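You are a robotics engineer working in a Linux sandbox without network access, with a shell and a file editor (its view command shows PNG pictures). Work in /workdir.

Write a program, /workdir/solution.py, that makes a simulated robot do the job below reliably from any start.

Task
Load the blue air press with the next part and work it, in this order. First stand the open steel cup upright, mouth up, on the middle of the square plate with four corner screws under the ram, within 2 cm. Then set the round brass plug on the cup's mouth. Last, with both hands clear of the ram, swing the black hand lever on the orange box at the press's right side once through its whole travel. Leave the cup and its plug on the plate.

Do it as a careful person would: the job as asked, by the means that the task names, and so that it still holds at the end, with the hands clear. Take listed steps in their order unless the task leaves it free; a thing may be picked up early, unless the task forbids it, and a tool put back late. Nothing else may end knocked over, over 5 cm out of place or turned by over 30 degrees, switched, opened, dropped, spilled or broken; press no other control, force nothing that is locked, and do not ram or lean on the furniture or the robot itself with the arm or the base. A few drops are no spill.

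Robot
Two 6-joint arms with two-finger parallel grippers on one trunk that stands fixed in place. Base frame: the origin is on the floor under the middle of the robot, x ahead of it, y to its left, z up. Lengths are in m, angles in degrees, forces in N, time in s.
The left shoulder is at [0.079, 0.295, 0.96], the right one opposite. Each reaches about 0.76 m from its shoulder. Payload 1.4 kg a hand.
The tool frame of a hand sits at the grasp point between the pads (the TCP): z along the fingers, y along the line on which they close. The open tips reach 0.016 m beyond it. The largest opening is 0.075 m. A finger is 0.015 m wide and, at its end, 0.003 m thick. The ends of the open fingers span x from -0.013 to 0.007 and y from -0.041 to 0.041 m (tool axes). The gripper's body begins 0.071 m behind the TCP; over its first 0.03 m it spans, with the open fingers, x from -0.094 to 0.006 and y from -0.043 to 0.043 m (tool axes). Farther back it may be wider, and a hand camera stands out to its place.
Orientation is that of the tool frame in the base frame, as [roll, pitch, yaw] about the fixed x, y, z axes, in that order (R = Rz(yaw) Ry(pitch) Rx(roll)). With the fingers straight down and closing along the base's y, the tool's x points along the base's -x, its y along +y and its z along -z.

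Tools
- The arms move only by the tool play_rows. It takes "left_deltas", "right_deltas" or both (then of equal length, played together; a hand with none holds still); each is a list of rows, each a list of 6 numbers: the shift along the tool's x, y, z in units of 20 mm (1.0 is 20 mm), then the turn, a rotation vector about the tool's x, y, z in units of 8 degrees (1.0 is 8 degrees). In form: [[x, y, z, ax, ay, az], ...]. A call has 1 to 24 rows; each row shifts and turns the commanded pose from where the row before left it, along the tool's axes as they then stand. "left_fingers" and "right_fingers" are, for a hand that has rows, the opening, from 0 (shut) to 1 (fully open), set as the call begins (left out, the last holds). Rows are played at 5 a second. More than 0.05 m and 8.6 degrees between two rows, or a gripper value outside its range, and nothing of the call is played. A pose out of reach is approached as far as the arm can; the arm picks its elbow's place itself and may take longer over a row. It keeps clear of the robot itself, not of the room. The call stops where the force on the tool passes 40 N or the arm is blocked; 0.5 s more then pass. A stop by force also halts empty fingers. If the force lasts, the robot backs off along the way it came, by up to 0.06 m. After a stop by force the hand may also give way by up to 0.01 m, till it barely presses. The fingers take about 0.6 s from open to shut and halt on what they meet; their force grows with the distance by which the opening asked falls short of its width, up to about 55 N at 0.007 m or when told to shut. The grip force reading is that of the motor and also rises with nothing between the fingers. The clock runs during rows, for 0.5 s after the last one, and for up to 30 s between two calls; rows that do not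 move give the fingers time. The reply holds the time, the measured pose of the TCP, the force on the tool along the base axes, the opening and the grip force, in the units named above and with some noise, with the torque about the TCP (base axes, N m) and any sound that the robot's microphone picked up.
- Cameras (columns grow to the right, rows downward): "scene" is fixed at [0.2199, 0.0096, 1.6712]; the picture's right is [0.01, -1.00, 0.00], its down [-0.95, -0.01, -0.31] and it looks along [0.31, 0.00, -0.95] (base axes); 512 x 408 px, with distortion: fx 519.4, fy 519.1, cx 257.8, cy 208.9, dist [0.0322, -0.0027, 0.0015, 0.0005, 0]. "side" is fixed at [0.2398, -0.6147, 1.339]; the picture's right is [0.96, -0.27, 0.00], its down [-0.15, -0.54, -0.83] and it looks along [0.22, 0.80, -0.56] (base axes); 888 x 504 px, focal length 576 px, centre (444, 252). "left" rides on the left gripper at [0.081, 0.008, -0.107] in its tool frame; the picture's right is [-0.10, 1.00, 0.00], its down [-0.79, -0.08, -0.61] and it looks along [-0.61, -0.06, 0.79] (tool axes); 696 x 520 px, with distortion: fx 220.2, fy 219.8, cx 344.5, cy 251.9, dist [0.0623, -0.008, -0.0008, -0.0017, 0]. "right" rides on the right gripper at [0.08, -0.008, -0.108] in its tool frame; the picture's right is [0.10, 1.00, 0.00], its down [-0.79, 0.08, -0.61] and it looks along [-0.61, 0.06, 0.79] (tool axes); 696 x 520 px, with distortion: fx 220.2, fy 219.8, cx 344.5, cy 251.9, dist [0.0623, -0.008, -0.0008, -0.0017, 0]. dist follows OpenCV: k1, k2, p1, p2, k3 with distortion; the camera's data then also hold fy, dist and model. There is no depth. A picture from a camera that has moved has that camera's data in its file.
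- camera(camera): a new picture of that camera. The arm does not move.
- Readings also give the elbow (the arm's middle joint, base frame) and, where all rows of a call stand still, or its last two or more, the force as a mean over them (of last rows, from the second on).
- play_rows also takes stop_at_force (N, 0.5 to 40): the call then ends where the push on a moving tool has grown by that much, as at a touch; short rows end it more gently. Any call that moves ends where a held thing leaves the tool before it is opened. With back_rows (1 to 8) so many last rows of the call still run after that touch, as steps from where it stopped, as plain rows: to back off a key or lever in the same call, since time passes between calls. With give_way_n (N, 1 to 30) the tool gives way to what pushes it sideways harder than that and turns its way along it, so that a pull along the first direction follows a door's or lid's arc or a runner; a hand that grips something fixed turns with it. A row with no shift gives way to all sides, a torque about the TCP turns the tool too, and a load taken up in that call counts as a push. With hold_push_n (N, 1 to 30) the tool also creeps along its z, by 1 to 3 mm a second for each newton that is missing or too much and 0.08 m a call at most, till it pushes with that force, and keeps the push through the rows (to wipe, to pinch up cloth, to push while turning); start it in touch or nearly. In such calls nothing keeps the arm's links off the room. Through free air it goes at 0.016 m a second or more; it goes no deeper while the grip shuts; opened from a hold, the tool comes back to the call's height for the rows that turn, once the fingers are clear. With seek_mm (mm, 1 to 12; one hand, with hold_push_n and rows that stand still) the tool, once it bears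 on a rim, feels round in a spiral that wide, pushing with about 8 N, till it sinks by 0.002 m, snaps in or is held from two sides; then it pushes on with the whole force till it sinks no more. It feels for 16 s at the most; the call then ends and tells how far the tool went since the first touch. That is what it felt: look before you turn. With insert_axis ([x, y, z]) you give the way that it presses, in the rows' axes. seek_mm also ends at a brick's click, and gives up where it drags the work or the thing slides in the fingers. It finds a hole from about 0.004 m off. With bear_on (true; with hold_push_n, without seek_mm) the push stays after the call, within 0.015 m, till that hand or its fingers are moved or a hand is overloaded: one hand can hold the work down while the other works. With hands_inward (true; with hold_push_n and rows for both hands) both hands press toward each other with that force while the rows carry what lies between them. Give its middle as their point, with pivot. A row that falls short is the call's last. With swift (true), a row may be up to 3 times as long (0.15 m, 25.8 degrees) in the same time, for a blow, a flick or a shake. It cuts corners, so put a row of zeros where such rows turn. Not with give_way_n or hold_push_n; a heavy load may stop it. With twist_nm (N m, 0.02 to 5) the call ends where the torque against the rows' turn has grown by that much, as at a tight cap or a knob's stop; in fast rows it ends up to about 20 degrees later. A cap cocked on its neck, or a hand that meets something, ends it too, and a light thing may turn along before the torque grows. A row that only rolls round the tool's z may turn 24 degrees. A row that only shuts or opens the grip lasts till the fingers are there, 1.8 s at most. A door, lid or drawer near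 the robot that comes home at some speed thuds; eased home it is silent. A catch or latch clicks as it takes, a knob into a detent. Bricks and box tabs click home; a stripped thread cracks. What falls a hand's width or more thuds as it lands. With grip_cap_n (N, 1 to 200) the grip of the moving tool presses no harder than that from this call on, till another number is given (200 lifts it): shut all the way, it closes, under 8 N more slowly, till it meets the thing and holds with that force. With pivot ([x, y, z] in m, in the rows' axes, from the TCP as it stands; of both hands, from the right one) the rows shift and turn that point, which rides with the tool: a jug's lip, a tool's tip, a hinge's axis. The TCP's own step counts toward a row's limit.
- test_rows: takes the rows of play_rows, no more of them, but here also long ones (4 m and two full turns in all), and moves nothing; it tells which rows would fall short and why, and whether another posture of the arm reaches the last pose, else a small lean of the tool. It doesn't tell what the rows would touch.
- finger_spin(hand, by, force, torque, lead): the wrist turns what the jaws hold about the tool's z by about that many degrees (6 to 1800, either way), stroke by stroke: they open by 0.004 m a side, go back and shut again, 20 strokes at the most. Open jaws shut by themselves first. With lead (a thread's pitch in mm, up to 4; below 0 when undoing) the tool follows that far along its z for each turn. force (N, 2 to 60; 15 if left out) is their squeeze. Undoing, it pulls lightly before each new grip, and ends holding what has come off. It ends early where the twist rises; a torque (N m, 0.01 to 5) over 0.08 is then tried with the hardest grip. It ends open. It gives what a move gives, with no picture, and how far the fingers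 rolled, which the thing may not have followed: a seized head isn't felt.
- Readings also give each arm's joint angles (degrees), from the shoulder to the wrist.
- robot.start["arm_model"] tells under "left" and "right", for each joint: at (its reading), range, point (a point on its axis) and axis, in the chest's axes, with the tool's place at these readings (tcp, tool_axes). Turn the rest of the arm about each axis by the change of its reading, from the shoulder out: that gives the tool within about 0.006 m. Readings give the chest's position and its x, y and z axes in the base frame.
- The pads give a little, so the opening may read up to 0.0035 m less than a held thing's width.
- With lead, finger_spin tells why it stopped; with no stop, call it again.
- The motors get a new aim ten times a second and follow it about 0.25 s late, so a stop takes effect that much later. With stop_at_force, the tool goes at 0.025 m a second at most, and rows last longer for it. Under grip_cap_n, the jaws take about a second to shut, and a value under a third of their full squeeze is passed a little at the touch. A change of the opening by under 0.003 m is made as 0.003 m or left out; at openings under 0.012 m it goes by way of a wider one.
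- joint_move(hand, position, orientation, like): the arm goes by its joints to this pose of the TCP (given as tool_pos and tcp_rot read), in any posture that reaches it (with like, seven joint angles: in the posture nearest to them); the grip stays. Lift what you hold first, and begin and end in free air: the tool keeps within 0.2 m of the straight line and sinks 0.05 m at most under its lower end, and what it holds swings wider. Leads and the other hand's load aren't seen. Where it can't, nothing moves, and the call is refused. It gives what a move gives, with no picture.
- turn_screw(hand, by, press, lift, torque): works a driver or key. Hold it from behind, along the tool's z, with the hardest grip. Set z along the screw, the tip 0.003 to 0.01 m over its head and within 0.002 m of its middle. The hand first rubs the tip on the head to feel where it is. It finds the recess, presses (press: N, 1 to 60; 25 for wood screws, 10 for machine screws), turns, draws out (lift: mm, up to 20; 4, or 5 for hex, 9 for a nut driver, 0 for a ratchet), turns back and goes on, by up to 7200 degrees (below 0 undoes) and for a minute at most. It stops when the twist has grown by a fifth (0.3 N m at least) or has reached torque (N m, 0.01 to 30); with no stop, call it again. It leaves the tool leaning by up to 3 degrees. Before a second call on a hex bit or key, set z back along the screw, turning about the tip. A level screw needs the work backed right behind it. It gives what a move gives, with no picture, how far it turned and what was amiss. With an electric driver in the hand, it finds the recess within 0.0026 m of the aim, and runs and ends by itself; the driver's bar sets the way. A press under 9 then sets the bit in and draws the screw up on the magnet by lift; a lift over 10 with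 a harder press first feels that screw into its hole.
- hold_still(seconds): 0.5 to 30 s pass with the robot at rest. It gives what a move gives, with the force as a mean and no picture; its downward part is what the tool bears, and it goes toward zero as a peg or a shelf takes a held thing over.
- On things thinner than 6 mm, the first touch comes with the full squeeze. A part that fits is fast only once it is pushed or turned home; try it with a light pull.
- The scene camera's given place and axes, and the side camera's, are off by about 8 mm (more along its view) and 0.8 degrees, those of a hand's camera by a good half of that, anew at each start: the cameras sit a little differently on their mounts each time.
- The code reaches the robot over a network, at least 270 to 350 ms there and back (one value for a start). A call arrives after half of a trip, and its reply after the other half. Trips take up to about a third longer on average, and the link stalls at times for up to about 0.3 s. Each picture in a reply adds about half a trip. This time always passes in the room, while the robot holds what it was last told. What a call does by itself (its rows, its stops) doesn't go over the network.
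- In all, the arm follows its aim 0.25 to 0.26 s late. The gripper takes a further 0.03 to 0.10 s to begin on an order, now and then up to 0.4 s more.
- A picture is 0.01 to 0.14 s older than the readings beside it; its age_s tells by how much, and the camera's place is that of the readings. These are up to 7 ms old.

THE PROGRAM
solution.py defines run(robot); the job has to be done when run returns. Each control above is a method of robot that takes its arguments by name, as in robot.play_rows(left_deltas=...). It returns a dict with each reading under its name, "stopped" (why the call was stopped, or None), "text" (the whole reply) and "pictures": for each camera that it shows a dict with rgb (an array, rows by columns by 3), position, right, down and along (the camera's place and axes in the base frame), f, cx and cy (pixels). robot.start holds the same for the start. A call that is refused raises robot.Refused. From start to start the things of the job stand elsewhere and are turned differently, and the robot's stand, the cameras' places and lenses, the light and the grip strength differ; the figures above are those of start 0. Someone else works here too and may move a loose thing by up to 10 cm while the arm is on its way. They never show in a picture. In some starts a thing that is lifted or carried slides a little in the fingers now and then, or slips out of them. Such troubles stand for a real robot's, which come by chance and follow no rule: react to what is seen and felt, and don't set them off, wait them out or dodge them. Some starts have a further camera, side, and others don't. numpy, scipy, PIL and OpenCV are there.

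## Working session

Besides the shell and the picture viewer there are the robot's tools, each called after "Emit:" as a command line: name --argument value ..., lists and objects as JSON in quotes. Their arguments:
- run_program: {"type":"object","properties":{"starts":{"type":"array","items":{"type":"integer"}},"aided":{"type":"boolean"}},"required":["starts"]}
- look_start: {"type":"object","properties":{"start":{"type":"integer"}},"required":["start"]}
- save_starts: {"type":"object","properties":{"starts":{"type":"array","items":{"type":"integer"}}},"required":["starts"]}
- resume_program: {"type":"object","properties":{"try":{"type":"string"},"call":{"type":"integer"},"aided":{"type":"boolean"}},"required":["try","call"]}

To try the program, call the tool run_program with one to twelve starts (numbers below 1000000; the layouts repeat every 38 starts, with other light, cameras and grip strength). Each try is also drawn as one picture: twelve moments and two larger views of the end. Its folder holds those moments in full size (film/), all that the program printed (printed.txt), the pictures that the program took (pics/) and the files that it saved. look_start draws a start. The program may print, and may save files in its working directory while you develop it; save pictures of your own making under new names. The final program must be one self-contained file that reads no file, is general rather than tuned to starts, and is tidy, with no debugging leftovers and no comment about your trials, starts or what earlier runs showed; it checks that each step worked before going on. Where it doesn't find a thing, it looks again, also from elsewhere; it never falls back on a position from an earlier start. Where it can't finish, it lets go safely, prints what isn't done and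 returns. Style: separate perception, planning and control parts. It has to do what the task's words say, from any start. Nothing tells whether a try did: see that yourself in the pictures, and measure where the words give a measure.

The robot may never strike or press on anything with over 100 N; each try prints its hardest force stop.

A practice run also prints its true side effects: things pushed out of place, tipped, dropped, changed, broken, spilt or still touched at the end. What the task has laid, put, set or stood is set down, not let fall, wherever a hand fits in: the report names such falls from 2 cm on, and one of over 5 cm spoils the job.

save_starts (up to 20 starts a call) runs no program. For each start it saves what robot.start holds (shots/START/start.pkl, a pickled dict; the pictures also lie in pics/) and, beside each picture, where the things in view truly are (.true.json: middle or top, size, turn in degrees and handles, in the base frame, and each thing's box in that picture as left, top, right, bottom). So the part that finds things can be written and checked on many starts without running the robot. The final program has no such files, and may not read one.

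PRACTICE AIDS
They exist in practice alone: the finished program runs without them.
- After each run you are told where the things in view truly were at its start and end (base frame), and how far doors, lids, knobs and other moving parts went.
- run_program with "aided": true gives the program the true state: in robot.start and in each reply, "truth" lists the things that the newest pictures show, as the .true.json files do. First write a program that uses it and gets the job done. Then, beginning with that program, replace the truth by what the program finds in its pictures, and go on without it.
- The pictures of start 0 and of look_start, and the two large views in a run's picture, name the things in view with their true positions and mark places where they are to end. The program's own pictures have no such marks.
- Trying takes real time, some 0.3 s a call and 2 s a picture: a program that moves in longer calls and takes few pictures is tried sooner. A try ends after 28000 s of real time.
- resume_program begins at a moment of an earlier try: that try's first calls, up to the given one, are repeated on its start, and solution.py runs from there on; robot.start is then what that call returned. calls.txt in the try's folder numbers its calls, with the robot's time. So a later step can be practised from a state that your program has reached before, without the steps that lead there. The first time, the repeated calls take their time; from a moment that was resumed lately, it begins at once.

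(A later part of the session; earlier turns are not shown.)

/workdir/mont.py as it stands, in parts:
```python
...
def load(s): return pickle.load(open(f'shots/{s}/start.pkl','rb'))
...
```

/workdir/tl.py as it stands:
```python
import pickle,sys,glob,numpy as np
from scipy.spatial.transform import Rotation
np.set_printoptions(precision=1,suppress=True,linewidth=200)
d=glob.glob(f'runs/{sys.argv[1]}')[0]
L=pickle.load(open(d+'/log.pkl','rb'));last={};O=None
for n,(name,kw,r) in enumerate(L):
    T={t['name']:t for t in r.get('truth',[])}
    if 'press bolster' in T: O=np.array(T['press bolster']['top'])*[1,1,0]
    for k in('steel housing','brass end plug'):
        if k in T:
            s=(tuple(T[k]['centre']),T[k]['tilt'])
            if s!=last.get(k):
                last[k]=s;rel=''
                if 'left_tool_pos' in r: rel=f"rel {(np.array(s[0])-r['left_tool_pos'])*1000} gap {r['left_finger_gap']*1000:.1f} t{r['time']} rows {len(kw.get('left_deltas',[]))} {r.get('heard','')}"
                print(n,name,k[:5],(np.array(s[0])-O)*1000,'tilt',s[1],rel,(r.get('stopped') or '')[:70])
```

```bash
cd /workdir && grep -v hue runs/017_start0/trace.txt | awk '$1>=204 && $1<=224' | cut -c1-150;  python3 tl.py 017_start0 | awk '$1>=147 && $1<=197' | cut -c1-130; python3 - <<'E'
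import pickle
L=pickle.load(open('/workdir/runs/017_start0/log.pkl','rb'))
for n in (145,335):
    print([l[:300] for l in L[n][2]['text'].split('\n') if not l.startswith(('left_','right_','chest','truth','time'))], L[n][2]['time']-L[n-1][2]['time'],L[n][2]['left_ft_force'])
E
```

```text
204    look l at [-114.4   58.8  869.5] shift [ 14.6   8.3 -10.8] twist [1.8 4.  1.1] sh 0.73
204        plug [-18.9   8.8 852.4] lean 9.2 sh 0.71 err [ 1.  -0.7  0.2] true tilt 10
204        cup [-18.    7.7 795.6] lean 0.3 sh 0.80 err [ 0.9 -0.5  2.5] true tilt 0
204 grip -23.0 35.0 [-3.5  0.  24.6]
205 t451.0 l at [-23.    6.4 947.6] tilt 29.7 F [-7.5  3.9 -1.7] gap 74.7 0.1 
206 t452.6 l at [-52.4  20.8 935.5] tilt 22.7 F [ 8.8 -4.4  0.8] gap 74.7 0.0 
207 t454.2 l at [-38.3  14.7 958.7] tilt 29.7 F [11.6 -6.   3.7] gap 74.7 0.1 
208 t455.6 l at [-47.7  18.2 965.8] tilt 29.8 F [ 9.7 -4.8  3.6] gap 74.7 0.0 
209    look l at [-50.4  19.5 967.2] shift [11.8  9.2 -9.8] twist [2.2 4.  1.1] sh 0.67
209        plug [-19.2   8.6 850.4] lean 8.3 sh 0.62 err [ 1.  -0.5 -1.7] true tilt 10
209        cup [-19.1   8.  794.8] lean 0.3 sh 0.61 err [-0.3  0.   1.7] true tilt 0
210 t458.9 l at [-42.4  15.3 914.5] tilt 28.6 F [-1.6  0.7  0.4] gap 74.7 0.1 
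211 t460.3 l at [-27.6  10.5 902.9] tilt 28.8 F [-9.2  4.3 -2.2] gap 74.7 0.1 
212    look l at [-28.8   8.5 904.5] shift [10.4  6.9 -8.3] twist [2.2 4.  0.8] sh 0.63
212        plug [-19.3   9.  851.4] lean 8.8 sh 0.68 err [ 0.8 -0.2 -0.8] true tilt 10
212        cup [-19.5   8.3 795.9] lean 0.4 sh 0.73 err [-0.7  0.5  2.8] true tilt 0
213 t463.2 l at [-27.9  11.1 870.2] tilt 27.9 F [ 3.3 -2.8  1.2] gap 74.7 0.1 
214 t464.6 l at [-17.9   7.7 877. ] tilt 29.0 F [-10.6   4.6  -1.6] gap 74.7 0.1 
215    look l at [-17.6   8.  876.5] shift [10.1  7.1 -9.2] twist [1.9 4.  0.8] sh 0.64
215        plug [-21.4   9.8 852. ] lean 9.4 sh 0.67 err [-1.1  0.5 -0.1] true tilt 10
215        cup [-19.3   8.4 795.2] lean 0.5 sh 0.74 err [-0.4  0.7  2.1] true tilt 0
216 t467.4 l at [-21.6   8.6 881.6] tilt 26.7 F [-11.9   5.6  -1.9] gap 74.7 0.2 
217 t468.8 l at [-24.3   9.2 871.4] tilt 25.6 F [ 4.2 -2.6  1.1] gap 74.7 0.1 
218 t470.2 l at [-21.3   8.1 877.2] tilt 26.3 F [-11.5   5.9  -2. ] gap 74.7 0.0 
219    look l at [-22.8  10.6 877.8] shift [ 8.7  9.6 -8.9] twist [2.1 4.  1.1] sh 0.63
219        plug [-19.1   9.  850.9] lean 8.8 sh 0.68 err [ 1.1 -0.2 -1.2] true tilt 10
219        cup [-19.4   8.2 795.4] lean 0.4 sh 0.76 err [-0.6  0.3  2.3] true tilt 0
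220 t473.0 l at [-19.    8.1 876. ] tilt 26.4 F [-10.2   5.4  -1.6] gap 74.7 0.0 
221    look l at [-21.    9.8 875.7] shift [ 6.9 11.  -9.7] twist [2.1 4.  1.1] sh 0.65
221        plug [-19.6   9.  851. ] lean 9.1 sh 0.65 err [ 0.6 -0.2 -1.1] true tilt 10
221        cup [-19.4   8.2 795.2] lean 0.4 sh 0.77 err [-0.5  0.4  2.1] true tilt 0
222 t476.3 l at [-20.1   8.1 876.2] tilt 26.6 F [-5.8  2.8  0.1] gap 61.4 55.2 
223 t478.5 l at [-12.8   4.1 886.1] tilt 28.7 F [-5.5  2.3 -3.4] gap 61.4 55.6 stopped in row 6 (left hand): the force on the tool passed its limit at
223 SETBACK the left arm was stopped in row 6 (left hand): the force on the tool passed its limit at 40 N (the readings are from after the stop)
224 t480.5 l at [ -9.5   3.4 888.1] tilt 29.4 F [10.1 -4.9  0.4] gap 75.1 0.0 
177 play_rows brass [ -4.   1. 864.] tilt 8 rel [ -1.4   8.5 -26.9] gap 60.7 t393.3 rows 5  
178 play_rows steel [ -5.   2. 825.] tilt 0 rel [ -3.4   9.9 -68.8] gap 60.7 t395.9 rows 9  
178 play_rows brass [ -4.   2. 864.] tilt 7 rel [ -2.4   9.9 -29.8] gap 60.7 t395.9 rows 9  
179 camera brass [ -5.   2. 864.] tilt 7  
180 play_rows steel [-19.   8. 825.] tilt 0 rel [ -30.7   22.  -121.6] gap 60.7 t398.7 rows 6  
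180 play_rows brass [-19.   8. 864.] tilt 6 rel [-30.7  22.  -82.6] gap 60.7 t398.7 rows 6  
181 camera steel [-20.   9. 825.] tilt 0  
181 camera brass [-20.   9. 864.] tilt 6  
182 play_rows steel [-22.  10. 825.] tilt 0 rel [-19.4  17.7 -84.7] gap 60.7 t402.6 rows 4  
182 play_rows brass [-22.  10. 864.] tilt 6 rel [-19.4  17.7 -45.7] gap 60.7 t402.6 rows 4  
183 play_rows steel [-19.   8. 825.] tilt 0 rel [-19.8  15.4 -73.1] gap 60.7 t405.0 rows 6  
183 play_rows brass [ -7.   4. 867.] tilt 8 rel [ -7.8  11.4 -31.1] gap 60.7 t405.0 rows 6  
184 play_rows brass [  7.  -6. 883.] tilt 13 rel [ -4.    9.2 -32.3] gap 60.7 t407.1 rows 6  
185 play_rows brass [ -6.   0. 900.] tilt 11 rel [-23.5  17.1 -73. ] gap 60.7 t408.9 rows 5  
186 play_rows brass [ -7.   1. 914.] tilt 12 rel [ -4.2   9.2 -24.9] gap 60.7 t410.7 rows 5  
187 camera brass [-11.   2. 904.] tilt 10  
188 play_rows brass [-22.   9. 886.] tilt 7 rel [ -5.1   9.  -29.1] gap 60.7 t414.8 rows 6  
189 play_rows brass [-21.   9. 886.] tilt 7 rel [ -5.2   9.  -28.8] gap 60.7 t416.3 rows 3  
190 play_rows brass [-19.   8. 885.] tilt 7 rel [ -4.8   8.9 -27.7] gap 60.7 t417.7 rows 3  
191 play_rows brass [-17.   7. 880.] tilt 7 rel [ -4.9   8.9 -28.5] gap 60.7 t419.1 rows 3  
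193 play_rows brass [-23.  10. 871.] tilt 5 rel [ -5.9   9.4 -27.5] gap 60.7 t421.9 rows 4  
194 play_rows brass [-22.   9. 870.] tilt 5 rel [ -8.2   9.2 -27.9] gap 60.7 t423.4 rows 3  
195 play_rows brass [-22.  10. 872.] tilt 5 rel [ -7.5  10.8 -28.6] gap 60.7 t424.8 rows 3  
["left joints allow a turn about the tool's z of: [120.0, -120.0]", 'the left tool went since the first touch: [0.0003, -0.0002, -0.0002]', 'stops so far: 1'] 17.30000000000001 [5.0, -2.8, 6.1]
["left joints allow a turn about the tool's z of: [120.0, -120.0]", 'the left tool went since the first touch: [0.0006, -0.0004, -0.0003]', 'stops so far: 3, the hardest at 40 N'] 17.299999999999955 [3.1, -3.2, 5.6]
```

```bash
cd /workdir && grep -v hue runs/017_start0/trace.txt | awk '$1>=174 && $1<=188' | cut -c1-150; python3 - <<'E'
import pickle
L=pickle.load(open('/workdir/runs/017_start0/log.pkl','rb'))
for n in (178,180,182,183):
    r=L[n][2];print(n,r['left_joint angles'],r['left_tool_pos'],[t['centre'] for t in r['truth'] if 'brass' in t['name']],[l[:200] for l in r['text'].split('\n') if 'reach' in l])
E
```

```text
174 t388.6 l at [ -3.9   3.8 879.7] tilt 34.7 F [-8.3  3.4 -1.1] gap 75.1 0.1 
175 t390.0 l at [ -2.6   2.9 876.8] tilt 34.6 F [-7.1  2.9 -0.7] gap 75.1 0.0 
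176    look l at [ -4.9   2.1 879.9] shift [ 11.7   6.9 -11.8] twist [1.7 4.  0.9] sh 0.60
176        plug [ -0.6   2.  851.4] lean 8.7 sh 0.52 err [ 1.8 -0.1 -1.7] true tilt 8
176        cup [ -3.7   2.2 794.6] lean 0.4 sh 0.69 err [0.2 1.4 1.5] true tilt 0
177 t393.3 l at [ -4.4   2.2 879.1] tilt 34.7 F [ 1.5 -1.   1.6] gap 60.7 55.3 
178 t395.9 l at [ -3.4   1.8 882. ] tilt 32.5 F [-11.5   5.4 -10.5] gap 60.7 54.8 
179    look l at [ -4.6   2.8 880. ] shift [ 10.4   7.8 -14.5] twist [1.9 4.4 0.9] sh 0.62
179       held plug [ -0.3   1.6 851.2] lean 6.2 sh 0.48 err [ 3.6 -0.1 -1.9] true tilt 7
180 t398.7 l at [  8.7  -3.2 932.1] tilt 36.0 F [-10.9   4.7  -9.9] gap 60.7 54.6 
181    look l at [-18.9   8.6 880.7] shift [-14.9  18.3 -58.1] twist [ 4.8 10.7  1. ] sh 0.61
181       held plug [-16.3   7.8 851.3] lean 5.6 sh 0.57 err [ 2.6 -1.  -1.8] true tilt 6
181        cup [-20.    8.5 795. ] lean 0.4 sh 0.74 err [-0.1 -0.3  1.9] true tilt 0
182 t402.6 l at [-31.   13.4 851.6] tilt 22.9 F [-17.3   7.8  -8.1] gap 60.7 54.4 
183 t405.0 l at [-27.6  13.8 840. ] tilt 23.3 F [ 9. -4. -2.] gap 60.7 54.2 
184 t407.1 l at [-17.3   6.1 857.2] tilt 28.3 F [-0.4 -0.1 -6.6] gap 60.7 54.9 
185 t408.9 l at [-10.8   4.2 914.9] tilt 33.0 F [-10.7   4.2  -6.4] gap 60.7 54.5 
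186 t410.7 l at [-31.2  12.9 880.8] tilt 25.8 F [13.7 -6.4 -2.1] gap 60.7 54.4 
187    look l at [-11.2   3.7 920.8] shift [  5.8   8.5 -16.1] twist [1.9 4.4 0.9] sh 0.62
187       held plug [ -8.5   1.9 892.4] lean 10.4 sh 0.61 err [ 0.7  0.6 -0.7] true tilt 10
187        cup [-19.    8.1 794.2] lean 0.2 sh 0.58 err [-0.1  0.1  1.1] true tilt 0
188 t414.8 l at [-24.7  11.2 899. ] tilt 29.0 F [ 9.3 -4.5 -2.3] gap 60.7 54.5 
178 [24.8, 57.6, 0.0, 43.7, 41.8, 90.3, 0.4] [0.6084, 0.0471, 0.8938] [[0.606, 0.057, 0.864]] []
180 [24.5, 62.5, 0.0, 23.8, 52.9, 89.2, 0.2] [0.6217, 0.041, 0.9466] [[0.591, 0.063, 0.864]] []
182 [24.6, 63.9, 0.0, 26.9, 54.6, 89.2, 0.2] [0.6074, 0.0473, 0.9097] [[0.588, 0.065, 0.864]] []
183 [24.3, 62.7, 0.0, 32.1, 50.1, 88.8, 0.2] [0.6108, 0.0476, 0.8981] [[0.603, 0.059, 0.867]] []
```

```bash
cd /workdir; ls; cat mk.sh; wc -l p*.py; cat p0_head.py p1_fit.py
```

```text
ba.py
base_x.py
body.py
core.py
crop.py
dev.py
dv.py
final.py
g2.py
gba.py
grip.json
kin.py
lst.py
mk.sh
mkset.py
mont.py
old
p0_head.py
p1_fit.py
p2_see.py
p3_parts.py
p4_plan.py
p5_hand.py
p6_job.py
p9_dev.py
pics
pm.py
press.json
rp.py
runs
shots
show.py
sol.py
solution.py
st.py
start0
t1.py
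t10.py
t11.py
t2.py
t3.py
t4.py
t5.py
t6.py
t7.py
t8.py
t9.py
tl.py
v
x_base.py
x_seat.py
xs.py
xs2.py
cat p0_head.py p1_fit.py p2_see.py p3_parts.py p4_plan.py p5_hand.py p6_job.py > body.py
cat body.py p9_dev.py > sol.py
grep -v '  # dev$' body.py > final.py
  126 p0_head.py
  192 p1_fit.py
  112 p2_see.py
  188 p3_parts.py
  176 p4_plan.py
  129 p5_hand.py
  317 p6_job.py
   51 p9_dev.py
   42 pm.py
 1333 total
"""Loads the air press with the steel cup and the brass plug, then swings its hand lever.

Perception fits wire models of the gripper, the press and the parts to the edges in the pictures.
Planning chooses hand poses in the press's own frame, whose origin is on the floor under the middle of the
plate, with x into the press, y to its left and z up. Control drives the soft arms to those poses and
checks each step by sight and touch. Lengths are in metres, angles in degrees unless they are rotation vectors.
"""
import copy

import cv2
import numpy as np
from scipy.spatial.transform import Rotation

# ---------------------------------------------------------------------------------------------------------------
# Shapes
# ---------------------------------------------------------------------------------------------------------------
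UP = np.array([0.0, 0.0, 1.0])
TABLE_Z, PLATE_Z = 0.78, 0.795

# The press as boxes: x, y and z range, whether it is painted blue, whether its edges are fitted.
PRESS = {
    "ledge": ((-0.170, -0.081), (-0.210, 0.250), (0.758, TABLE_Z), True, True),
    "table": ((-0.081, 0.600), (-0.210, 0.240), (0.742, TABLE_Z), False, True),
    "plate": ((-0.085, 0.1095), (-0.1097, 0.1097), (TABLE_Z, PLATE_Z), False, True),
    "left column": ((0.141, 0.600), (0.206, 0.230), (TABLE_Z, 1.300), True, True),
    "right column": ((0.141, 0.600), (-0.199, -0.175), (TABLE_Z, 1.300), True, True),
    "valve box": ((-0.057, 0.039), (-0.260, -0.200), (0.634, 0.723), False, True),
    "cabinet": ((-0.130, 0.600), (-0.195, 0.220), (0.100, 0.755), True, False),
    "head": ((-0.110, 0.600), (-0.230, 0.270), (1.300, 1.420), True, False),
    "back wall": ((0.360, 0.600), (-0.175, 0.206), (TABLE_Z, 1.300), False, False),
}
BOXES = np.array([part[:3] for part in PRESS.values()])
PAINTED = np.array([part[3] for part in PRESS.values()] + [False])
PLATE = np.array(PRESS["plate"][:2])
SCREWS = [(i * 0.0703, j * 0.0952, 0.7968) for i in (-1, 1) for j in (-1, 1)]
SCREW_RADIUS = 0.007

# How surfaces differ from their surroundings, as weights on the logarithms of red, green and blue.
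PLAIN, BLUE, BRASS, BRIGHT = np.zeros(3), np.array([-1.0, 0, 1]), np.array([0.7, 0, -0.7]), np.full(3, 0.25)

# Half sections of the round things: radius and height of each corner in mm, and the face that begins there.
CUP_SECTION = [(0, 0, "wall"), (35, 0, "wall"), (35, 60, "rim"), (30.3, 63.8, "rim"), (26, 60, "bore"), (26, 8, "bore"),
               (0, 8, "wall")]
PLUG_SECTION = [(0, 0, "stub"), (22, 0, "stub"), (26.2, 2, "stub"), (26.2, 10, "stub"), (31.3, 10, "head"),
                (31.3, 22, "top"), (0, 22, "top")]
STACK_SECTION = [(0, 0, "wall"), (35, 0, "wall"), (35, 60, "rim"), (31.3, 64, "rim"), (31.3, 68, "head"), (31.3, 80, "top"),
                 (0, 80, "top")]
LEVER_SECTION = [(0, 15, "rod"), (5, 15, "rod"), (5, 92, "grip"), (10, 92, "grip"), (13, 95, "grip"), (13, 144, "grip"),
                 (8, 149, "cap"), (0, 149, "cap")]
FACES = {"wall": PLAIN, "rim": PLAIN, "bore": -BRIGHT, "stub": BRASS - 0.3 * BRIGHT, "head": BRASS, "top": 0.6 * BRASS,
         "rod": PLAIN, "grip": PLAIN, "cap": PLAIN}
SEAT_HEIGHT = 0.058  # of the plug's foot above the cup's, as it lies in the mouth before it is pressed

LEVER_PIVOT = np.array([-0.010, -0.275, 0.690])
LEVER_LENGTH, LEVER_TRAVEL = 0.120, 25.0

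# Edges of the open left gripper in its tool frame, in mm. The right one is its mirror image.
FULL_GAP = 0.075
FINGER_EDGES = (
    [[(6.5, -40.0, 14.0), (9.1, -42.7, -15.6), (8.9, -54.3, -42.1), (11.0, -59.5, -63.0)],
     [(11.1, -58.0, -63.7), (11.1, -39.6, -63.6), (-8.7, -39.4, -63.8)],
     [(8.4, -58.0, -63.8), (-34.8, -58.3, -63.6)],
     [(4.5, -37.3, 15.5), (-5.5, -36.3, 11.6), (-41.6, -37.1, -35.0)]],
    [[(6.5, 39.5, 14.5), (10.0, 42.5, -16.4), (9.2, 57.7, -51.2), (9.2, 57.9, -68.2)],
     [(11.4, 30.0, -70.4), (11.4, 55.3, -70.4)],
     [(7.1, 58.9, -70.2), (-30.9, 59.3, -69.9)],
     [(3.2, 36.7, 16.8), (-11.5, 36.9, 10.1), (-35.0, 37.1, -27.5)]])
FINGER_TIP = np.array([(6.5, 0, 14.5), (4.0, 0, 16.0)]) / 1000
BODY_EDGES = [
    [(11.0, -20.3, -81.0), (11.0, 21.3, -81.0)],
    [(4.6, -33.7, -73.3), (5.1, -33.4, -80.8)], [(4.5, -32.5, -81.0), (4.5, -24.4, -81.0)],
    [(3.9, 40.6, -73.9), (3.8, 40.0, -81.0)], [(4.4, 24.3, -81.0), (4.3, 39.0, -80.9)],
    [(-21.5, -22.0, -86.0), (-14.8, -15.7, -86.0), (-10.5, -6.9, -86.0), (-9.7, 3.2, -86.0),
     (-13.0, 13.3, -86.0), (-19.8, 21.2, -85.9), (-28.2, 25.7, -85.9)]]
BODY_BULK = [[(x, y, z) for x in (11, -60) for y in (-36, 42) for z in (-64, -86)],
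             [(x, y, z) for x in (-12, -40) for y in (-26, 32) for z in (-86, -150)]]
# Bars across the hand that bound its body, its camera and the camera's bracket: x, half the length and z, in mm.
HAND_BARS = [(12, 60, -66), (-40, 60, -66), (-95, 45, -70), (-95, 45, -130), (35, 25, -100), (62, 32, -112), (80, 32, -100),
             (101, 32, -90), (116, 32, -110)]


def unit(v):
    return v / (np.linalg.norm(v, axis=-1, keepdims=True) + 1e-12)


def turn(rotation_vector):
    return Rotation.from_rotvec(rotation_vector).as_matrix()


def pitched(degrees):
    return turn([0, np.radians(degrees), 0])


def rotation_vector(matrix):
    return Rotation.from_matrix(matrix).as_rotvec()


class Pose:
    """A frame: its origin, and its axes as the columns of R."""

    def __init__(self, position=(0, 0, 0), R=np.eye(3)):
        self.position, self.R = np.array(position, float), R

    def __matmul__(self, other):
        return Pose(self.carry(other.position), self.R @ other.R)

    def carry(self, points):
        return points @ self.R.T + self.position

    def inverse(self):
        return Pose(-self.position @ self.R, self.R.T)

    def shifted(self, shift):
        return Pose(self.position + shift, self.R)

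    def toward(self, other, part):
        swing = rotation_vector(other.R @ self.R.T)
        return Pose(self.position + part * (other.position - self.position), turn(part * swing) @ self.R)

    def distance(self, other):
        """The length and the angle between the two."""
        return np.linalg.norm(other.position - self.position), np.degrees(np.linalg.norm(rotation_vector(other.R @ self.R.T)))

    def lean(self):
        """The angle between its z axis and the vertical."""
        return np.degrees(np.arccos(np.clip(self.R[2, 2], -1, 1)))


# ---------------------------------------------------------------------------------------------------------------
# Perception: pictures and edge fitting
# ---------------------------------------------------------------------------------------------------------------
class View:
    """A picture with its lens and the camera's pose (axes: right, down, along) in some frame."""

    def __init__(self, picture):
        self.rgb = np.asarray(picture["rgb"], np.float32)
        self.log = np.log(cv2.GaussianBlur(self.rgb, (0, 0), 0.7) + 12)
        self.hidden = np.zeros(self.rgb.shape[:2], np.uint8)
        self.focal = np.array([picture["f"], picture.get("fy", picture["f"])])
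        self.centre = np.array([picture["cx"], picture["cy"]])
        self.distortion = np.array(picture.get("dist", np.zeros(5)), float)
        axes = Rotation.from_matrix([picture["right"], picture["down"], picture["along"]]).as_matrix().T
        self.camera = Pose(picture["position"], axes)

    def at(self, camera):
        view = copy.copy(self)
        view.camera = camera
        return view

    def in_frame(self, frame):
        return self.at(frame.inverse() @ self.camera)

    def nudged(self, step, pivot):
        """With the camera shifted by step[:3] and turned by step[3:], both in the frame pivot."""
        camera = pivot @ Pose(step[:3], turn(step[3:])) @ pivot.inverse() @ self.camera
        return self.at(Pose(camera.position, turn(rotation_vector(camera.R))))

    def local(self, points):
        return (points - self.camera.position) @ self.camera.R

    def pixels(self, local):
        flat = local[..., :2] / np.maximum(local[..., 2:], 1e-4)
        x, y = np.clip(flat[..., 0], -3, 3), np.clip(flat[..., 1], -3, 3)
        k1, k2, p1, p2, k3 = self.distortion
        r2 = np.minimum(x * x + y * y, 5.0)
        radial = 1 + r2 * (k1 + r2 * (k2 + r2 * k3))
        skew = np.stack([2 * p1 * x * y + p2 * (r2 + 2 * x * x), 2 * p2 * x * y + p1 * (r2 + 2 * y * y)], -1)
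        return (flat * radial[..., None] + skew) * self.focal + self.centre

    def project(self, points):
        return self.pixels(self.local(points))

    def normals(self, points, tangents):
        along = unit(self.project(points + 1e-4 * tangents) - self.project(points))
        return np.stack([-along[..., 1], along[..., 0]], -1)

    def across(self, points, tangents):
        """The shifts that move these edge points by about a pixel along their normals."""
        rays = points - self.camera.position
        return unit(np.cross(rays, tangents)) * np.linalg.norm(rays, axis=1, keepdims=True) / self.focal[0]

    def shows(self, uv):
        """Whether these pixels are in the picture and not covered."""
        size = np.array(self.hidden.shape[::-1])
        at = np.clip(uv, 0, size - 1).astype(int)
        return ((uv > 3) & (uv < size - 4)).all(-1) & (self.hidden[at[..., 1], at[..., 0]] == 0)

    def covered_by(self, bodies, margin=2):
        """The same view, with the convex hulls of these point sets marked as covered."""
        view = copy.copy(self)
        view.hidden = self.hidden.copy()
        for points in bodies:
            points = points[self.local(points)[:, 2] > 0.01]
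            if len(points) > 2:
                hull = cv2.convexHull(np.clip(self.project(points), -2000, 3000).round().astype(np.int32))
                cv2.fillConvexPoly(view.hidden, hull, 1)
                cv2.polylines(view.hidden, [hull], True, 1, 2 * margin + 1)
        return view


class Outline:
    """Points on a model's edges. tints tells how the colour changes along each point's normal (zero: any way)."""

    def __init__(self, points, tangents, tints=None):
        self.points, self.tangents = points, tangents
        self.tints = np.zeros((len(points), 3)) if tints is None else tints

    @staticmethod
    def along(polylines, step):
        starts, spans = (np.concatenate(parts) for parts in zip(*[(line[:-1], np.diff(line, axis=0)) for line in polylines]))
        counts = np.maximum(1, np.round(np.linalg.norm(spans, axis=1) / step)).astype(int)
        tangents = np.repeat(spans / counts[:, None], counts, axis=0)
        places = np.arange(counts.sum()) - np.repeat(np.cumsum(counts) - counts, counts) + 0.5
        return Outline(np.repeat(starts, counts, axis=0) + places[:, None] * tangents, tangents)

    def pick(self, keep):
        return Outline(self.points[keep], self.tangents[keep], self.tints[keep])

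    def seen_in(self, view, spacing):
        """The points that the view shows, about spacing pixels apart (the tangents give their old spacing)."""
        uv = view.project(self.points)
        lengths = np.linalg.norm(view.project(self.points + self.tangents) - uv, axis=1)
        shown = view.shows(uv) & (view.local(self.points)[:, 2] > 0.03)
        marks = np.floor(np.cumsum(np.minimum(lengths, spacing) * shown) / spacing)
        return Outline(self.points, unit(self.tangents), self.tints).pick(np.diff(marks, prepend=0) > 0)


def sample(image, uv):
    """The image's values at these (fractional) pixels."""
    flat = np.clip(uv.reshape(-1, 2), -10, 5000).astype(np.float32)
    count = len(flat)
    flat = np.concatenate([flat, np.zeros((1024 - count % 1024, 2), np.float32)]).reshape(-1, 1024, 2)
    values = cv2.remap(image, flat, None, cv2.INTER_LINEAR, borderMode=cv2.BORDER_REPLICATE)
    return values.reshape((-1,) + image.shape[2:])[:count].reshape(uv.shape[:-1] + image.shape[2:])


def contrast(view, uv, normals, tints, reach):
    """How much of an edge lies within reach pixels of uv: 0 to 1, below 0 where its colours are the wrong way round."""
    step = sample(view.log, uv + reach * normals) - sample(view.log, uv - reach * normals)
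    tinted = np.clip((step * tints).sum(-1) / 0.35, -0.5, 1)
    plain = 0.5 * np.minimum(np.abs(step).mean(-1) / 0.3, 1)
    return np.where(tints.any(-1), tinted, plain) * view.shows(uv)


def match(view, outline, reach):
    """The nearest strong edge across each point of the outline: its pixel, its normal and a weight."""
    uv = view.project(outline.points)
    normals = view.normals(outline.points, outline.tangents)
    along = normals[:, ::-1] * [1, -1]
    offsets = np.arange(-reach - 2, reach + 2.01, 0.5)
    grid = uv[:, None] + offsets[None, :, None] * normals[:, None]
    profile = np.mean([sample(view.rgb, grid + k * along[:, None]) for k in (-1.5, -0.5, 0.5, 1.5)], axis=0)
    slope = (profile[:, 6:-2] + profile[:, 5:-3] - profile[:, 3:-5] - profile[:, 2:-6]) / 2
    strength = np.linalg.norm(slope, axis=2) / (profile.mean(axis=(1, 2))[:, None] + 25)
    tinge = (np.log(profile + 12) * outline.tints[:, None]).sum(2)
    gate = np.where(outline.tints.any(1)[:, None], np.clip((tinge[:, 8:] - tinge[:, :-8]) / 0.15, 0, 1), 1)
    offsets = offsets[4:-4]
    peak = np.zeros(strength.shape, bool)
    peak[:, 1:-1] = (strength[:, 1:-1] >= strength[:, :-2]) & (strength[:, 1:-1] > strength[:, 2:])
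    merit = peak * gate * np.sqrt(strength) * np.exp(-0.5 * (offsets / reach) ** 2)
    best, rows = np.clip(merit.argmax(1), 1, len(offsets) - 2), np.arange(len(uv))
    before, here, after = (strength[rows, best + k] for k in (-1, 0, 1))
    shift = offsets[best] + 0.5 * np.clip(0.5 * (before - after) / (before - 2 * here + after - 1e-9), -1, 1)
    weight = np.clip((here * gate[rows, best] - 0.05) / 0.15, 0, 1) * peak[rows, best]
    return uv + shift[:, None] * normals, normals, weight


def stepped_pixels(view, pivot, points, steps):
    """The points' pixels in the view nudged by each of these steps."""
    moved = (pivot.inverse().carry(points) - steps[:, None, :3]) @ turn(steps[:, 3:])
    return view.pixels((view.camera.inverse() @ pivot).carry(moved))


def search_step(view, outline_of, pivot, spread, reaches, seed, tries=500):
    """Coarse fit of the camera's pose: rounds of random steps, each drawn around the best of the round before."""
    random = np.random.default_rng(seed)
    mean, scatter = np.zeros(6), np.eye(6)
    for reach in reaches:
        current = view.nudged(mean * spread, pivot)
        outline = outline_of(current)
        if len(outline.points) < 10:
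            break
        normals = current.normals(outline.points, outline.tangents)
        draws = random.multivariate_normal(mean, scatter, tries)
        uv = stepped_pixels(view, pivot, outline.points, draws * spread)
        scores = contrast(view, uv, normals, outline.tints, reach).mean(1) - 0.002 * (draws ** 2).sum(1)
        best = draws[np.argsort(-scores)[:tries // 25]]
        mean, scatter = best[:len(best) // 3].mean(0), 0.3 * scatter + np.cov(best.T)
    return mean * spread


def refine_step(view, outline_of, pivot, prior, reaches, step):
    """Fine fit of the camera's pose from step on, by robust least squares, held near view's by the deviations prior.

    Gives the nudged view and the share of the outline that lies on edges."""
    stiffness, share = 4 / np.square(prior), 0.0
    for reach in reaches:
        current = view.nudged(step, pivot)
        outline = outline_of(current)
        if len(outline.points) < 10:
            return current, 0.0
        places, normals, weight = match(current, outline, reach)
        for _ in range(4):
            probes = step + 1e-5 * np.eye(7, 6, -1)
            misses = ((stepped_pixels(view, pivot, outline.points, probes) - places) * normals).sum(2)
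            miss, slopes = misses[0], (misses[1:] - misses[0]) / 1e-5
            pulls = slopes * weight / (1 + (miss / max(0.7 * reach, 1.0)) ** 2) ** 2
            step = step - np.linalg.solve(pulls @ slopes.T + np.diag(stiffness), pulls @ miss + stiffness * step)
        share = float(np.mean(weight * np.exp(-0.5 * miss ** 2)))
    return view.nudged(step, pivot), share


NO_FIT = (None, 0.0)


def best_fit(fits):
    """Of fits, each a result and the share of its outline that lies on edges, the one with the greatest share."""
    return max(fits, key=lambda fit: fit[1])
```

```bash
cd /workdir; cat p2_see.py p3_parts.py
```

```text
# ---------------------------------------------------------------------------------------------------------------
# Perception: the gripper and the press
# ---------------------------------------------------------------------------------------------------------------
def gripper_parts(side, gap):
    """The edges of the two fingers and of the body, and the body's bulk, in the tool frame."""
    scale = np.array([1, 1 if side == "left" else -1, 1]) / 1000
    travel = np.array([0, 1000 * (FULL_GAP - gap) / 2, 0])
    fingers = [[(np.array(line) + way * travel) * scale for line in lines] for way, lines in zip((1, -1), FINGER_EDGES)]
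    return fingers, [np.array(line) * scale for line in BODY_EDGES], [np.array(body) * scale for body in BODY_BULK]


def fit_mount(view, side, gap):
    """Where the hand's camera truly sits, from the gripper in its picture (view is in the tool frame)."""
    fingers, body, _ = gripper_parts(side, gap)
    edges = Outline.along(fingers[0] + fingers[1] + body, 0.001)

    def outline_of(current):
        return edges.seen_in(current, 5)

    spread, prior = np.array([4, 4, 4, 3, 3, 4]) / 1000, np.array([6, 6, 16, 10, 10, 10]) / 1000
    fits = []
    for start in np.outer(np.arange(-0.021, 0.025, 0.007), np.eye(6)[2]):
        step = start + search_step(view.nudged(start, view.camera), outline_of, view.camera, spread, (6, 4, 3, 2), 0)
        fits.append(refine_step(view, outline_of, view.camera, prior, (4, 2, 2), step))
    return best_fit(fits)


def without_gripper(view, side, gap):
    """The view (in the tool frame) with the gripper marked as covering what lies behind it."""
    fingers, _, bulk = gripper_parts(side, gap)
    return view.covered_by([np.concatenate(lines) for lines in fingers] + bulk, margin=1)


def ring(radius, count):
    angles = np.linspace(0, 2 * np.pi, count + 1)
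    return radius * np.stack([np.cos(angles), np.sin(angles), 0 * angles], 1)


def press_edges():
    lines = [np.array(screw) + ring(SCREW_RADIUS, 12) for screw in SCREWS]
    for *ranges, _, fitted in PRESS.values():
        corners = np.stack(np.meshgrid(*ranges, indexing="ij"), -1)
        if fitted:
            lines += [line for axis in range(3) for line in np.moveaxis(corners, axis, 2).reshape(4, 2, 3)]
    edges = Outline.along(lines, 0.003)
    return edges.pick((edges.points[:, 0] < 0.3) & (edges.points[:, 2] < 1.15))


PRESS_EDGES = press_edges()


def cast(origin, targets):
    """The press's box that each ray from origin through a target meets first (-1: none), and where (1: the target)."""
    rays = targets - origin
    rays = np.where(np.abs(rays) < 1e-9, 1e-9, rays)
    t = (BOXES - origin[:, None]) / rays[:, None, :, None]
    near, far = t.min(3).max(2), t.max(3).min(2)
    near = np.where((near < far) & (near > 0), near, np.inf)
    return np.where(np.isfinite(near.min(1)), near.argmin(1), -1), near.min(1)


def clear_of_press(eye, points, slack):
    """Whether these points can be seen from eye, if they may lie slack deep in the press."""
    return cast(eye, points)[1] > 1 - slack / np.linalg.norm(points - eye, axis=1)


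def press_outline(view, spacing=5):
    """The press's edges that this view shows, tinted toward the side on which the blue paint lies."""
    eye = view.camera.position
    outline = PRESS_EDGES.seen_in(view, spacing)
    outline = outline.pick(clear_of_press(eye, outline.points, 0.001))
    across = view.across(outline.points, outline.tangents)
    ahead, behind = (PAINTED[cast(eye, outline.points + way * across)[0]] for way in (1, -1))
    return Outline(outline.points, outline.tangents, np.outer(ahead * 1.0 - behind, BLUE))


def fit_press(view, shift, swing, rounds):
    """The camera's true pose in the press's frame, where view's is off by about shift (m) and swing (degrees)."""
    spread = np.array([shift] * 3 + [np.radians(swing)] * 3)
    reaches = np.geomspace(np.clip(view.focal[0] * (spread[3] + shift / 0.4), 4, 14), 2, 6)
    steps = [search_step(view, lambda v: press_outline(v, 9), view.camera, spread, reaches, seed) for seed in range(rounds)]
    return best_fit(refine_step(view, press_outline, view.camera, 2 * spread, (6, 4, 3, 2, 2), step)
                    for step in [np.zeros(6)] + steps)


def level_grid(xs, ys):
    return np.stack(np.meshgrid(xs, ys, 0), -1).reshape(-1, 3)


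def locate_press(view):
    """The press's frame in the base frame from a fixed camera, and the share of its edges found."""
    shifts = level_grid(np.arange(-0.05, 0.051, 0.01), np.arange(-0.05, 0.051, 0.01))
    found = []
    for yaw in np.radians(np.arange(-20, 21, 4)):
        for centre in level_grid(np.arange(0.5, 0.71, 0.1), np.arange(-0.15, 0.26, 0.1)):
            frame = Pose(centre, turn(yaw * UP))
            seen = view.in_frame(frame)
            outline = press_outline(seen, 8)
            outline = outline.pick(outline.tints.any(1))
            normals = seen.normals(outline.points, outline.tangents)
            scores = contrast(seen, seen.project(outline.points + shifts[:, None]), normals, outline.tints, 5)
            scores = scores.sum(1) / (len(normals) + 20)
            found.append((frame @ Pose(shifts[scores.argmax()]), scores.max()))
    found.sort(key=lambda entry: -entry[1])
    seen, share = best_fit(fit_press(view.in_frame(frame), 0.008, 1.0, 1) for frame, _ in found[:4])
    tipped = view.camera @ seen.camera.inverse()
    yaw = np.arctan2(tipped.R[1, 0] - tipped.R[0, 1], tipped.R[0, 0] + tipped.R[1, 1])
    ray = tipped.carry(PLATE_Z * UP) - view.camera.position
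    middle = view.camera.position + ray * (PLATE_Z - view.camera.position[2]) / ray[2]
    return Pose(middle * [1, 1, 0], turn(yaw * UP)), share


# ---------------------------------------------------------------------------------------------------------------
# Perception: the cup, the plug and the lever
# ---------------------------------------------------------------------------------------------------------------
class Solid:
    """A round thing. Its frame has the origin in the middle of its foot and z along its axis."""

    CELL = 0.00025

    def __init__(self, name, section):
        self.name = name
        self.corners = np.array([corner[:2] for corner in section]) / 1000
        self.radius, self.height = self.corners.max(0)
        self.foot = self.corners[self.corners[:, 1] < self.corners[0, 1] + 0.003, 0].max() - 0.001
        self.faces = np.zeros((int(self.height / self.CELL) + 3, int(self.radius / self.CELL) + 3), np.uint8)
        self.tints = np.array([PLAIN] + list(FACES.values()))
        cells = (np.stack(np.indices(self.faces.shape)[::-1], -1) - [0, 1] + 0.5) * self.CELL
        starts, spans = self.corners[:-1], np.diff(self.corners, axis=0)
        offsets = cells[:, :, None] - starts
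        offsets -= np.clip((offsets * spans).sum(-1) / (spans ** 2).sum(-1), 0, 1)[..., None] * spans
        nearest = np.linalg.norm(offsets, axis=-1).argmin(-1)
        cv2.fillPoly(self.faces, [np.round((self.corners / self.CELL + [-0.5, 0.5]) * 16).astype(np.int32)], 1, shift=4)
        self.faces *= np.array([1 + list(FACES).index(corner[2]) for corner in section], np.uint8)[nearest]
        self.rings = [ring(r, 48) + z * UP for r, z in self.corners if r > 0]
        self.walls = [(a[0], a[1], b[1]) for a, b in zip(self.corners, self.corners[1:]) if a[0] == b[0] and a[1] < b[1]]
        self.hull = np.concatenate(self.rings)

    def cast(self, eye, targets):
        """The face that each ray from eye through a target meets first (0: none), and how far behind the target."""
        depths = np.arange(-0.1, 0.1, 0.0007)
        path = targets[:, None] + depths[:, None] * unit(targets - eye)[:, None]
        rows = np.clip(path[..., 2] / self.CELL + 1, 0, self.faces.shape[0] - 1).astype(int)
        columns = np.minimum(np.hypot(path[..., 0], path[..., 1]) / self.CELL, self.faces.shape[1] - 1).astype(int)
        met = self.faces[rows, columns]
        first = (met > 0).argmax(1)
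        return met[np.arange(len(met)), first], np.where(met.any(1), depths[first], np.inf)

    def outline(self, view, spacing=3):
        """The edges between its faces and round its picture, for a view in its own frame."""
        eye = view.camera.position
        lines = list(self.rings)
        for radius, low, high in self.walls:
            grazing = np.arccos(min(1.0, radius / (np.hypot(*eye[:2]) + 1e-9)))
            for angle in np.arctan2(eye[1], eye[0]) + np.array([-grazing, grazing]):
                lines.append(np.array([(radius * np.cos(angle), radius * np.sin(angle), z) for z in (low, high)]))
        edges = Outline.along(lines, 0.001).seen_in(view, spacing)
        across = 0.0005 * unit(view.across(edges.points, edges.tangents))
        (ahead, far), (behind, near) = (self.cast(eye, edges.points + way * across) for way in (1, -1))
        shown = (ahead != behind) & (np.maximum(far, near) > -0.002) & (np.minimum(far, near) > -0.02)
        return Outline(edges.points, edges.tangents, self.tints[ahead] - self.tints[behind]).pick(shown)


CUP, PLUG, LEVER = Solid("cup", CUP_SECTION), Solid("plug", PLUG_SECTION), Solid("lever", LEVER_SECTION)
STACK = Solid("cup", STACK_SECTION)  # the cup with the plug on it
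LEAST_SHARE = {"cup": 0.35, "plug": 0.3, "lever": 0.3}
UPRIGHT = 6  # a resting thing that seems to lean by less than this stands upright


def part_outline(solid, pose, view, spacing=3):
    """The solid's outline (view is in its frame) without what the press hides when it has this pose."""
    outline = solid.outline(view, spacing)
    return outline.pick(clear_of_press(pose.carry(view.camera.position), pose.carry(outline.points), 0.012))


def fit_part(view, solid, pose, shift, swing, rounds=2):
    """The solid's pose near this one, which is off by about shift (m) along and swing (degrees) about its axes."""
    own, pivot = view.in_frame(pose), Pose(solid.height * UP / 2)
    spread = np.r_[shift, np.radians(swing), 1e-4]

    def outline_of(current):
        return part_outline(solid, view.camera @ current.camera.inverse(), current)

    steps = [search_step(own, outline_of, pivot, spread, (3, 2, 1.5), seed, tries=400) for seed in range(rounds)]
    seen, share = best_fit(refine_step(own, outline_of, pivot, 2 * spread, (3, 2, 2), step) for step in [np.zeros(6)] + steps)
    return view.camera @ seen.camera.inverse(), share


def fit_resting(view, solid, pose):
    if pose.lean() < UPRIGHT:
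        return fit_part(view, solid, Pose(pose.position), (0.004, 0.004, 0.0015), (0.5, 0.5))
    return fit_part(view, solid, pose, (0.003, 0.003, 0.002), (4, 4))


def plate_distance(points):
    return np.linalg.norm(points[..., :2] - np.clip(points[..., :2], PLATE[:, 0], PLATE[:, 1]), axis=-1)


def resting_poses(solid):
    """How the solid can rest on the press's ledge, table and plate: poses, each with the shifts that it may have."""
    steps = np.arange(-0.024, 0.025, 0.003)
    shifts = level_grid(steps, steps)
    for centre in level_grid(np.arange(-0.15, 0.16, 0.05), np.arange(-0.175, 0.23, 0.05)):
        distances = plate_distance(centre + shifts)
        yield Pose(centre + TABLE_Z * UP), shifts[distances > solid.foot - 0.004]
        yield Pose(centre + PLATE_Z * UP), shifts[distances < 0.002]
    for quarter, edge in enumerate((PLATE[0, 1], PLATE[1, 1], -PLATE[0, 0], -PLATE[1, 0])):
        side = Pose(TABLE_Z * UP, turn(quarter * np.pi / 2 * UP))
        for lean in (14, 20, 26, 33):
            run = (PLATE_Z - TABLE_Z) / np.tan(np.radians(lean))
            for along in np.arange(-0.1, 0.11, 0.05) if run < 2 * solid.foot else ():
                leaning = side @ Pose((edge + run, along, 0), pitched(lean)) @ Pose((-solid.foot, 0, 0))
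                yield leaning, level_grid((-0.003, 0, 0.003), steps) @ side.R.T


def search_table(view, solid, near):
    """The best fit of the solid at rest, close to the pose near if there is one."""
    found = []
    for pose, shifts in resting_poses(solid):
        if near:
            shifts = shifts[np.linalg.norm(pose.position + shifts - near.position, axis=1) < 0.015]
        if len(shifts):
            own = view.in_frame(pose)
            outline = part_outline(solid, pose, own, 4)
            uv = own.project(outline.points + (shifts @ pose.R)[:, None])
            scores = contrast(own, uv, own.normals(outline.points, outline.tangents), outline.tints, 1.5).sum(1)
            found.append((pose.shifted(shifts[scores.argmax()]), scores.max() / (len(outline.points) + 10)))
    starts = [pose for pose, _ in sorted(found, key=lambda entry: -entry[1])]
    return best_fit(fit_resting(view, solid, pose) for pose in ([near] + starts[:1] if near else starts[:4]))


def is_brass(view, plug):
    """Whether the plug's top shows as brass, with the plate's grey as the measure of the light's colour."""
    def hues(points):
        uv = view.project(points)
        return sample(view.log, uv)[view.shows(uv)] @ BRASS

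    top = hues(plug.carry(np.concatenate([ring(part * PLUG.radius, 16) for part in (0.3, 0.6, 0.8)]) + PLUG.height * UP))
    plate = hues(level_grid(np.linspace(*PLATE[0], 12), np.linspace(*PLATE[1], 12)) + PLATE_Z * UP)
    trace("hue", np.round(np.percentile(top, [10, 40, 90]) - np.median(plate), 2).tolist() if len(top) else None)  # dev
    return len(top) > 10 and len(plate) > 10 and np.percentile(top, 40) > np.median(plate) + 0.14


def confirmed(view, solid, fit):
    """The fit if the picture bears it out, else NO_FIT."""
    trace("part", "", view, solid, *fit)  # dev
    return fit if fit[1] > LEAST_SHARE[solid.name] and (solid is not PLUG or is_brass(view, fit[0])) else NO_FIT


def find_resting(view, solid, near=None):
    """The solid's pose at rest, close to the pose near or, without one, anywhere. None if it is not seen."""
    return confirmed(view, solid, search_table(view, solid, near))[0]


def fit_plug_on(view, cup):
    """The fit of the plug lying on this cup's mouth, level or cocked."""
    starts = [Pose(cup.position + SEAT_HEIGHT * UP, turn(np.radians(lean))) for lean in
              ((0, 0, 0), (10, 0, 0), (-10, 0, 0), (0, 10, 0), (0, -10, 0))]
    return confirmed(view, PLUG, best_fit(fit_part(view, PLUG, start, (0.003, 0.003, 0.003), (4, 4), 1) for start in starts))


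def find_cup(view):
    """The cup's pose, bare or with the plug on it. None if it is not seen."""
    fit = search_table(view, CUP, None)
    if fit[1] < 0.75:
        fit = best_fit([fit, search_table(view, STACK, None)])
    return confirmed(view, CUP, fit)[0]


def find_plug(view, cup):
    """The plug's pose, on this cup or anywhere else. None if it is not seen."""
    plug, share = fit_plug_on(view, cup)
    return plug if share > 0.42 else find_resting(view.covered_by([cup.carry(CUP.hull)]), PLUG)


def find_held(view, solid, pose):
    """The pose of the solid between the fingers, where it may have slid and swung. None if it is not seen."""
    pose, share = fit_part(view, solid, pose, (0.003, 0.0007, 0.005), (1.0, 4.0), 3)
    trace("part", "held", view, solid, pose, share)  # dev
    return pose if share > LEAST_SHARE[solid.name] else None


def lever_pose(angle):
    """The lever's frame; the angle is below level."""
    return Pose(LEVER_PIVOT, pitched(-90 - angle))


def lever_angle(handle):
    """The angle at which the lever's handle is at this point."""
    return np.degrees(np.arctan2(LEVER_PIVOT[2] - handle[2], LEVER_PIVOT[0] - handle[0]))


def find_lever(view):
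    """The lever's angle, or None."""
    fits = [fit_part(view, LEVER, lever_pose(angle), (0.002, 0.002, 0.001), (0.5, 1.0))
            for angle in np.linspace(-LEVER_TRAVEL, LEVER_TRAVEL, 11)]
    lever, _ = confirmed(view, LEVER, best_fit(fits))
    return lever and lever_angle(lever.carry(LEVER_LENGTH * UP))
```

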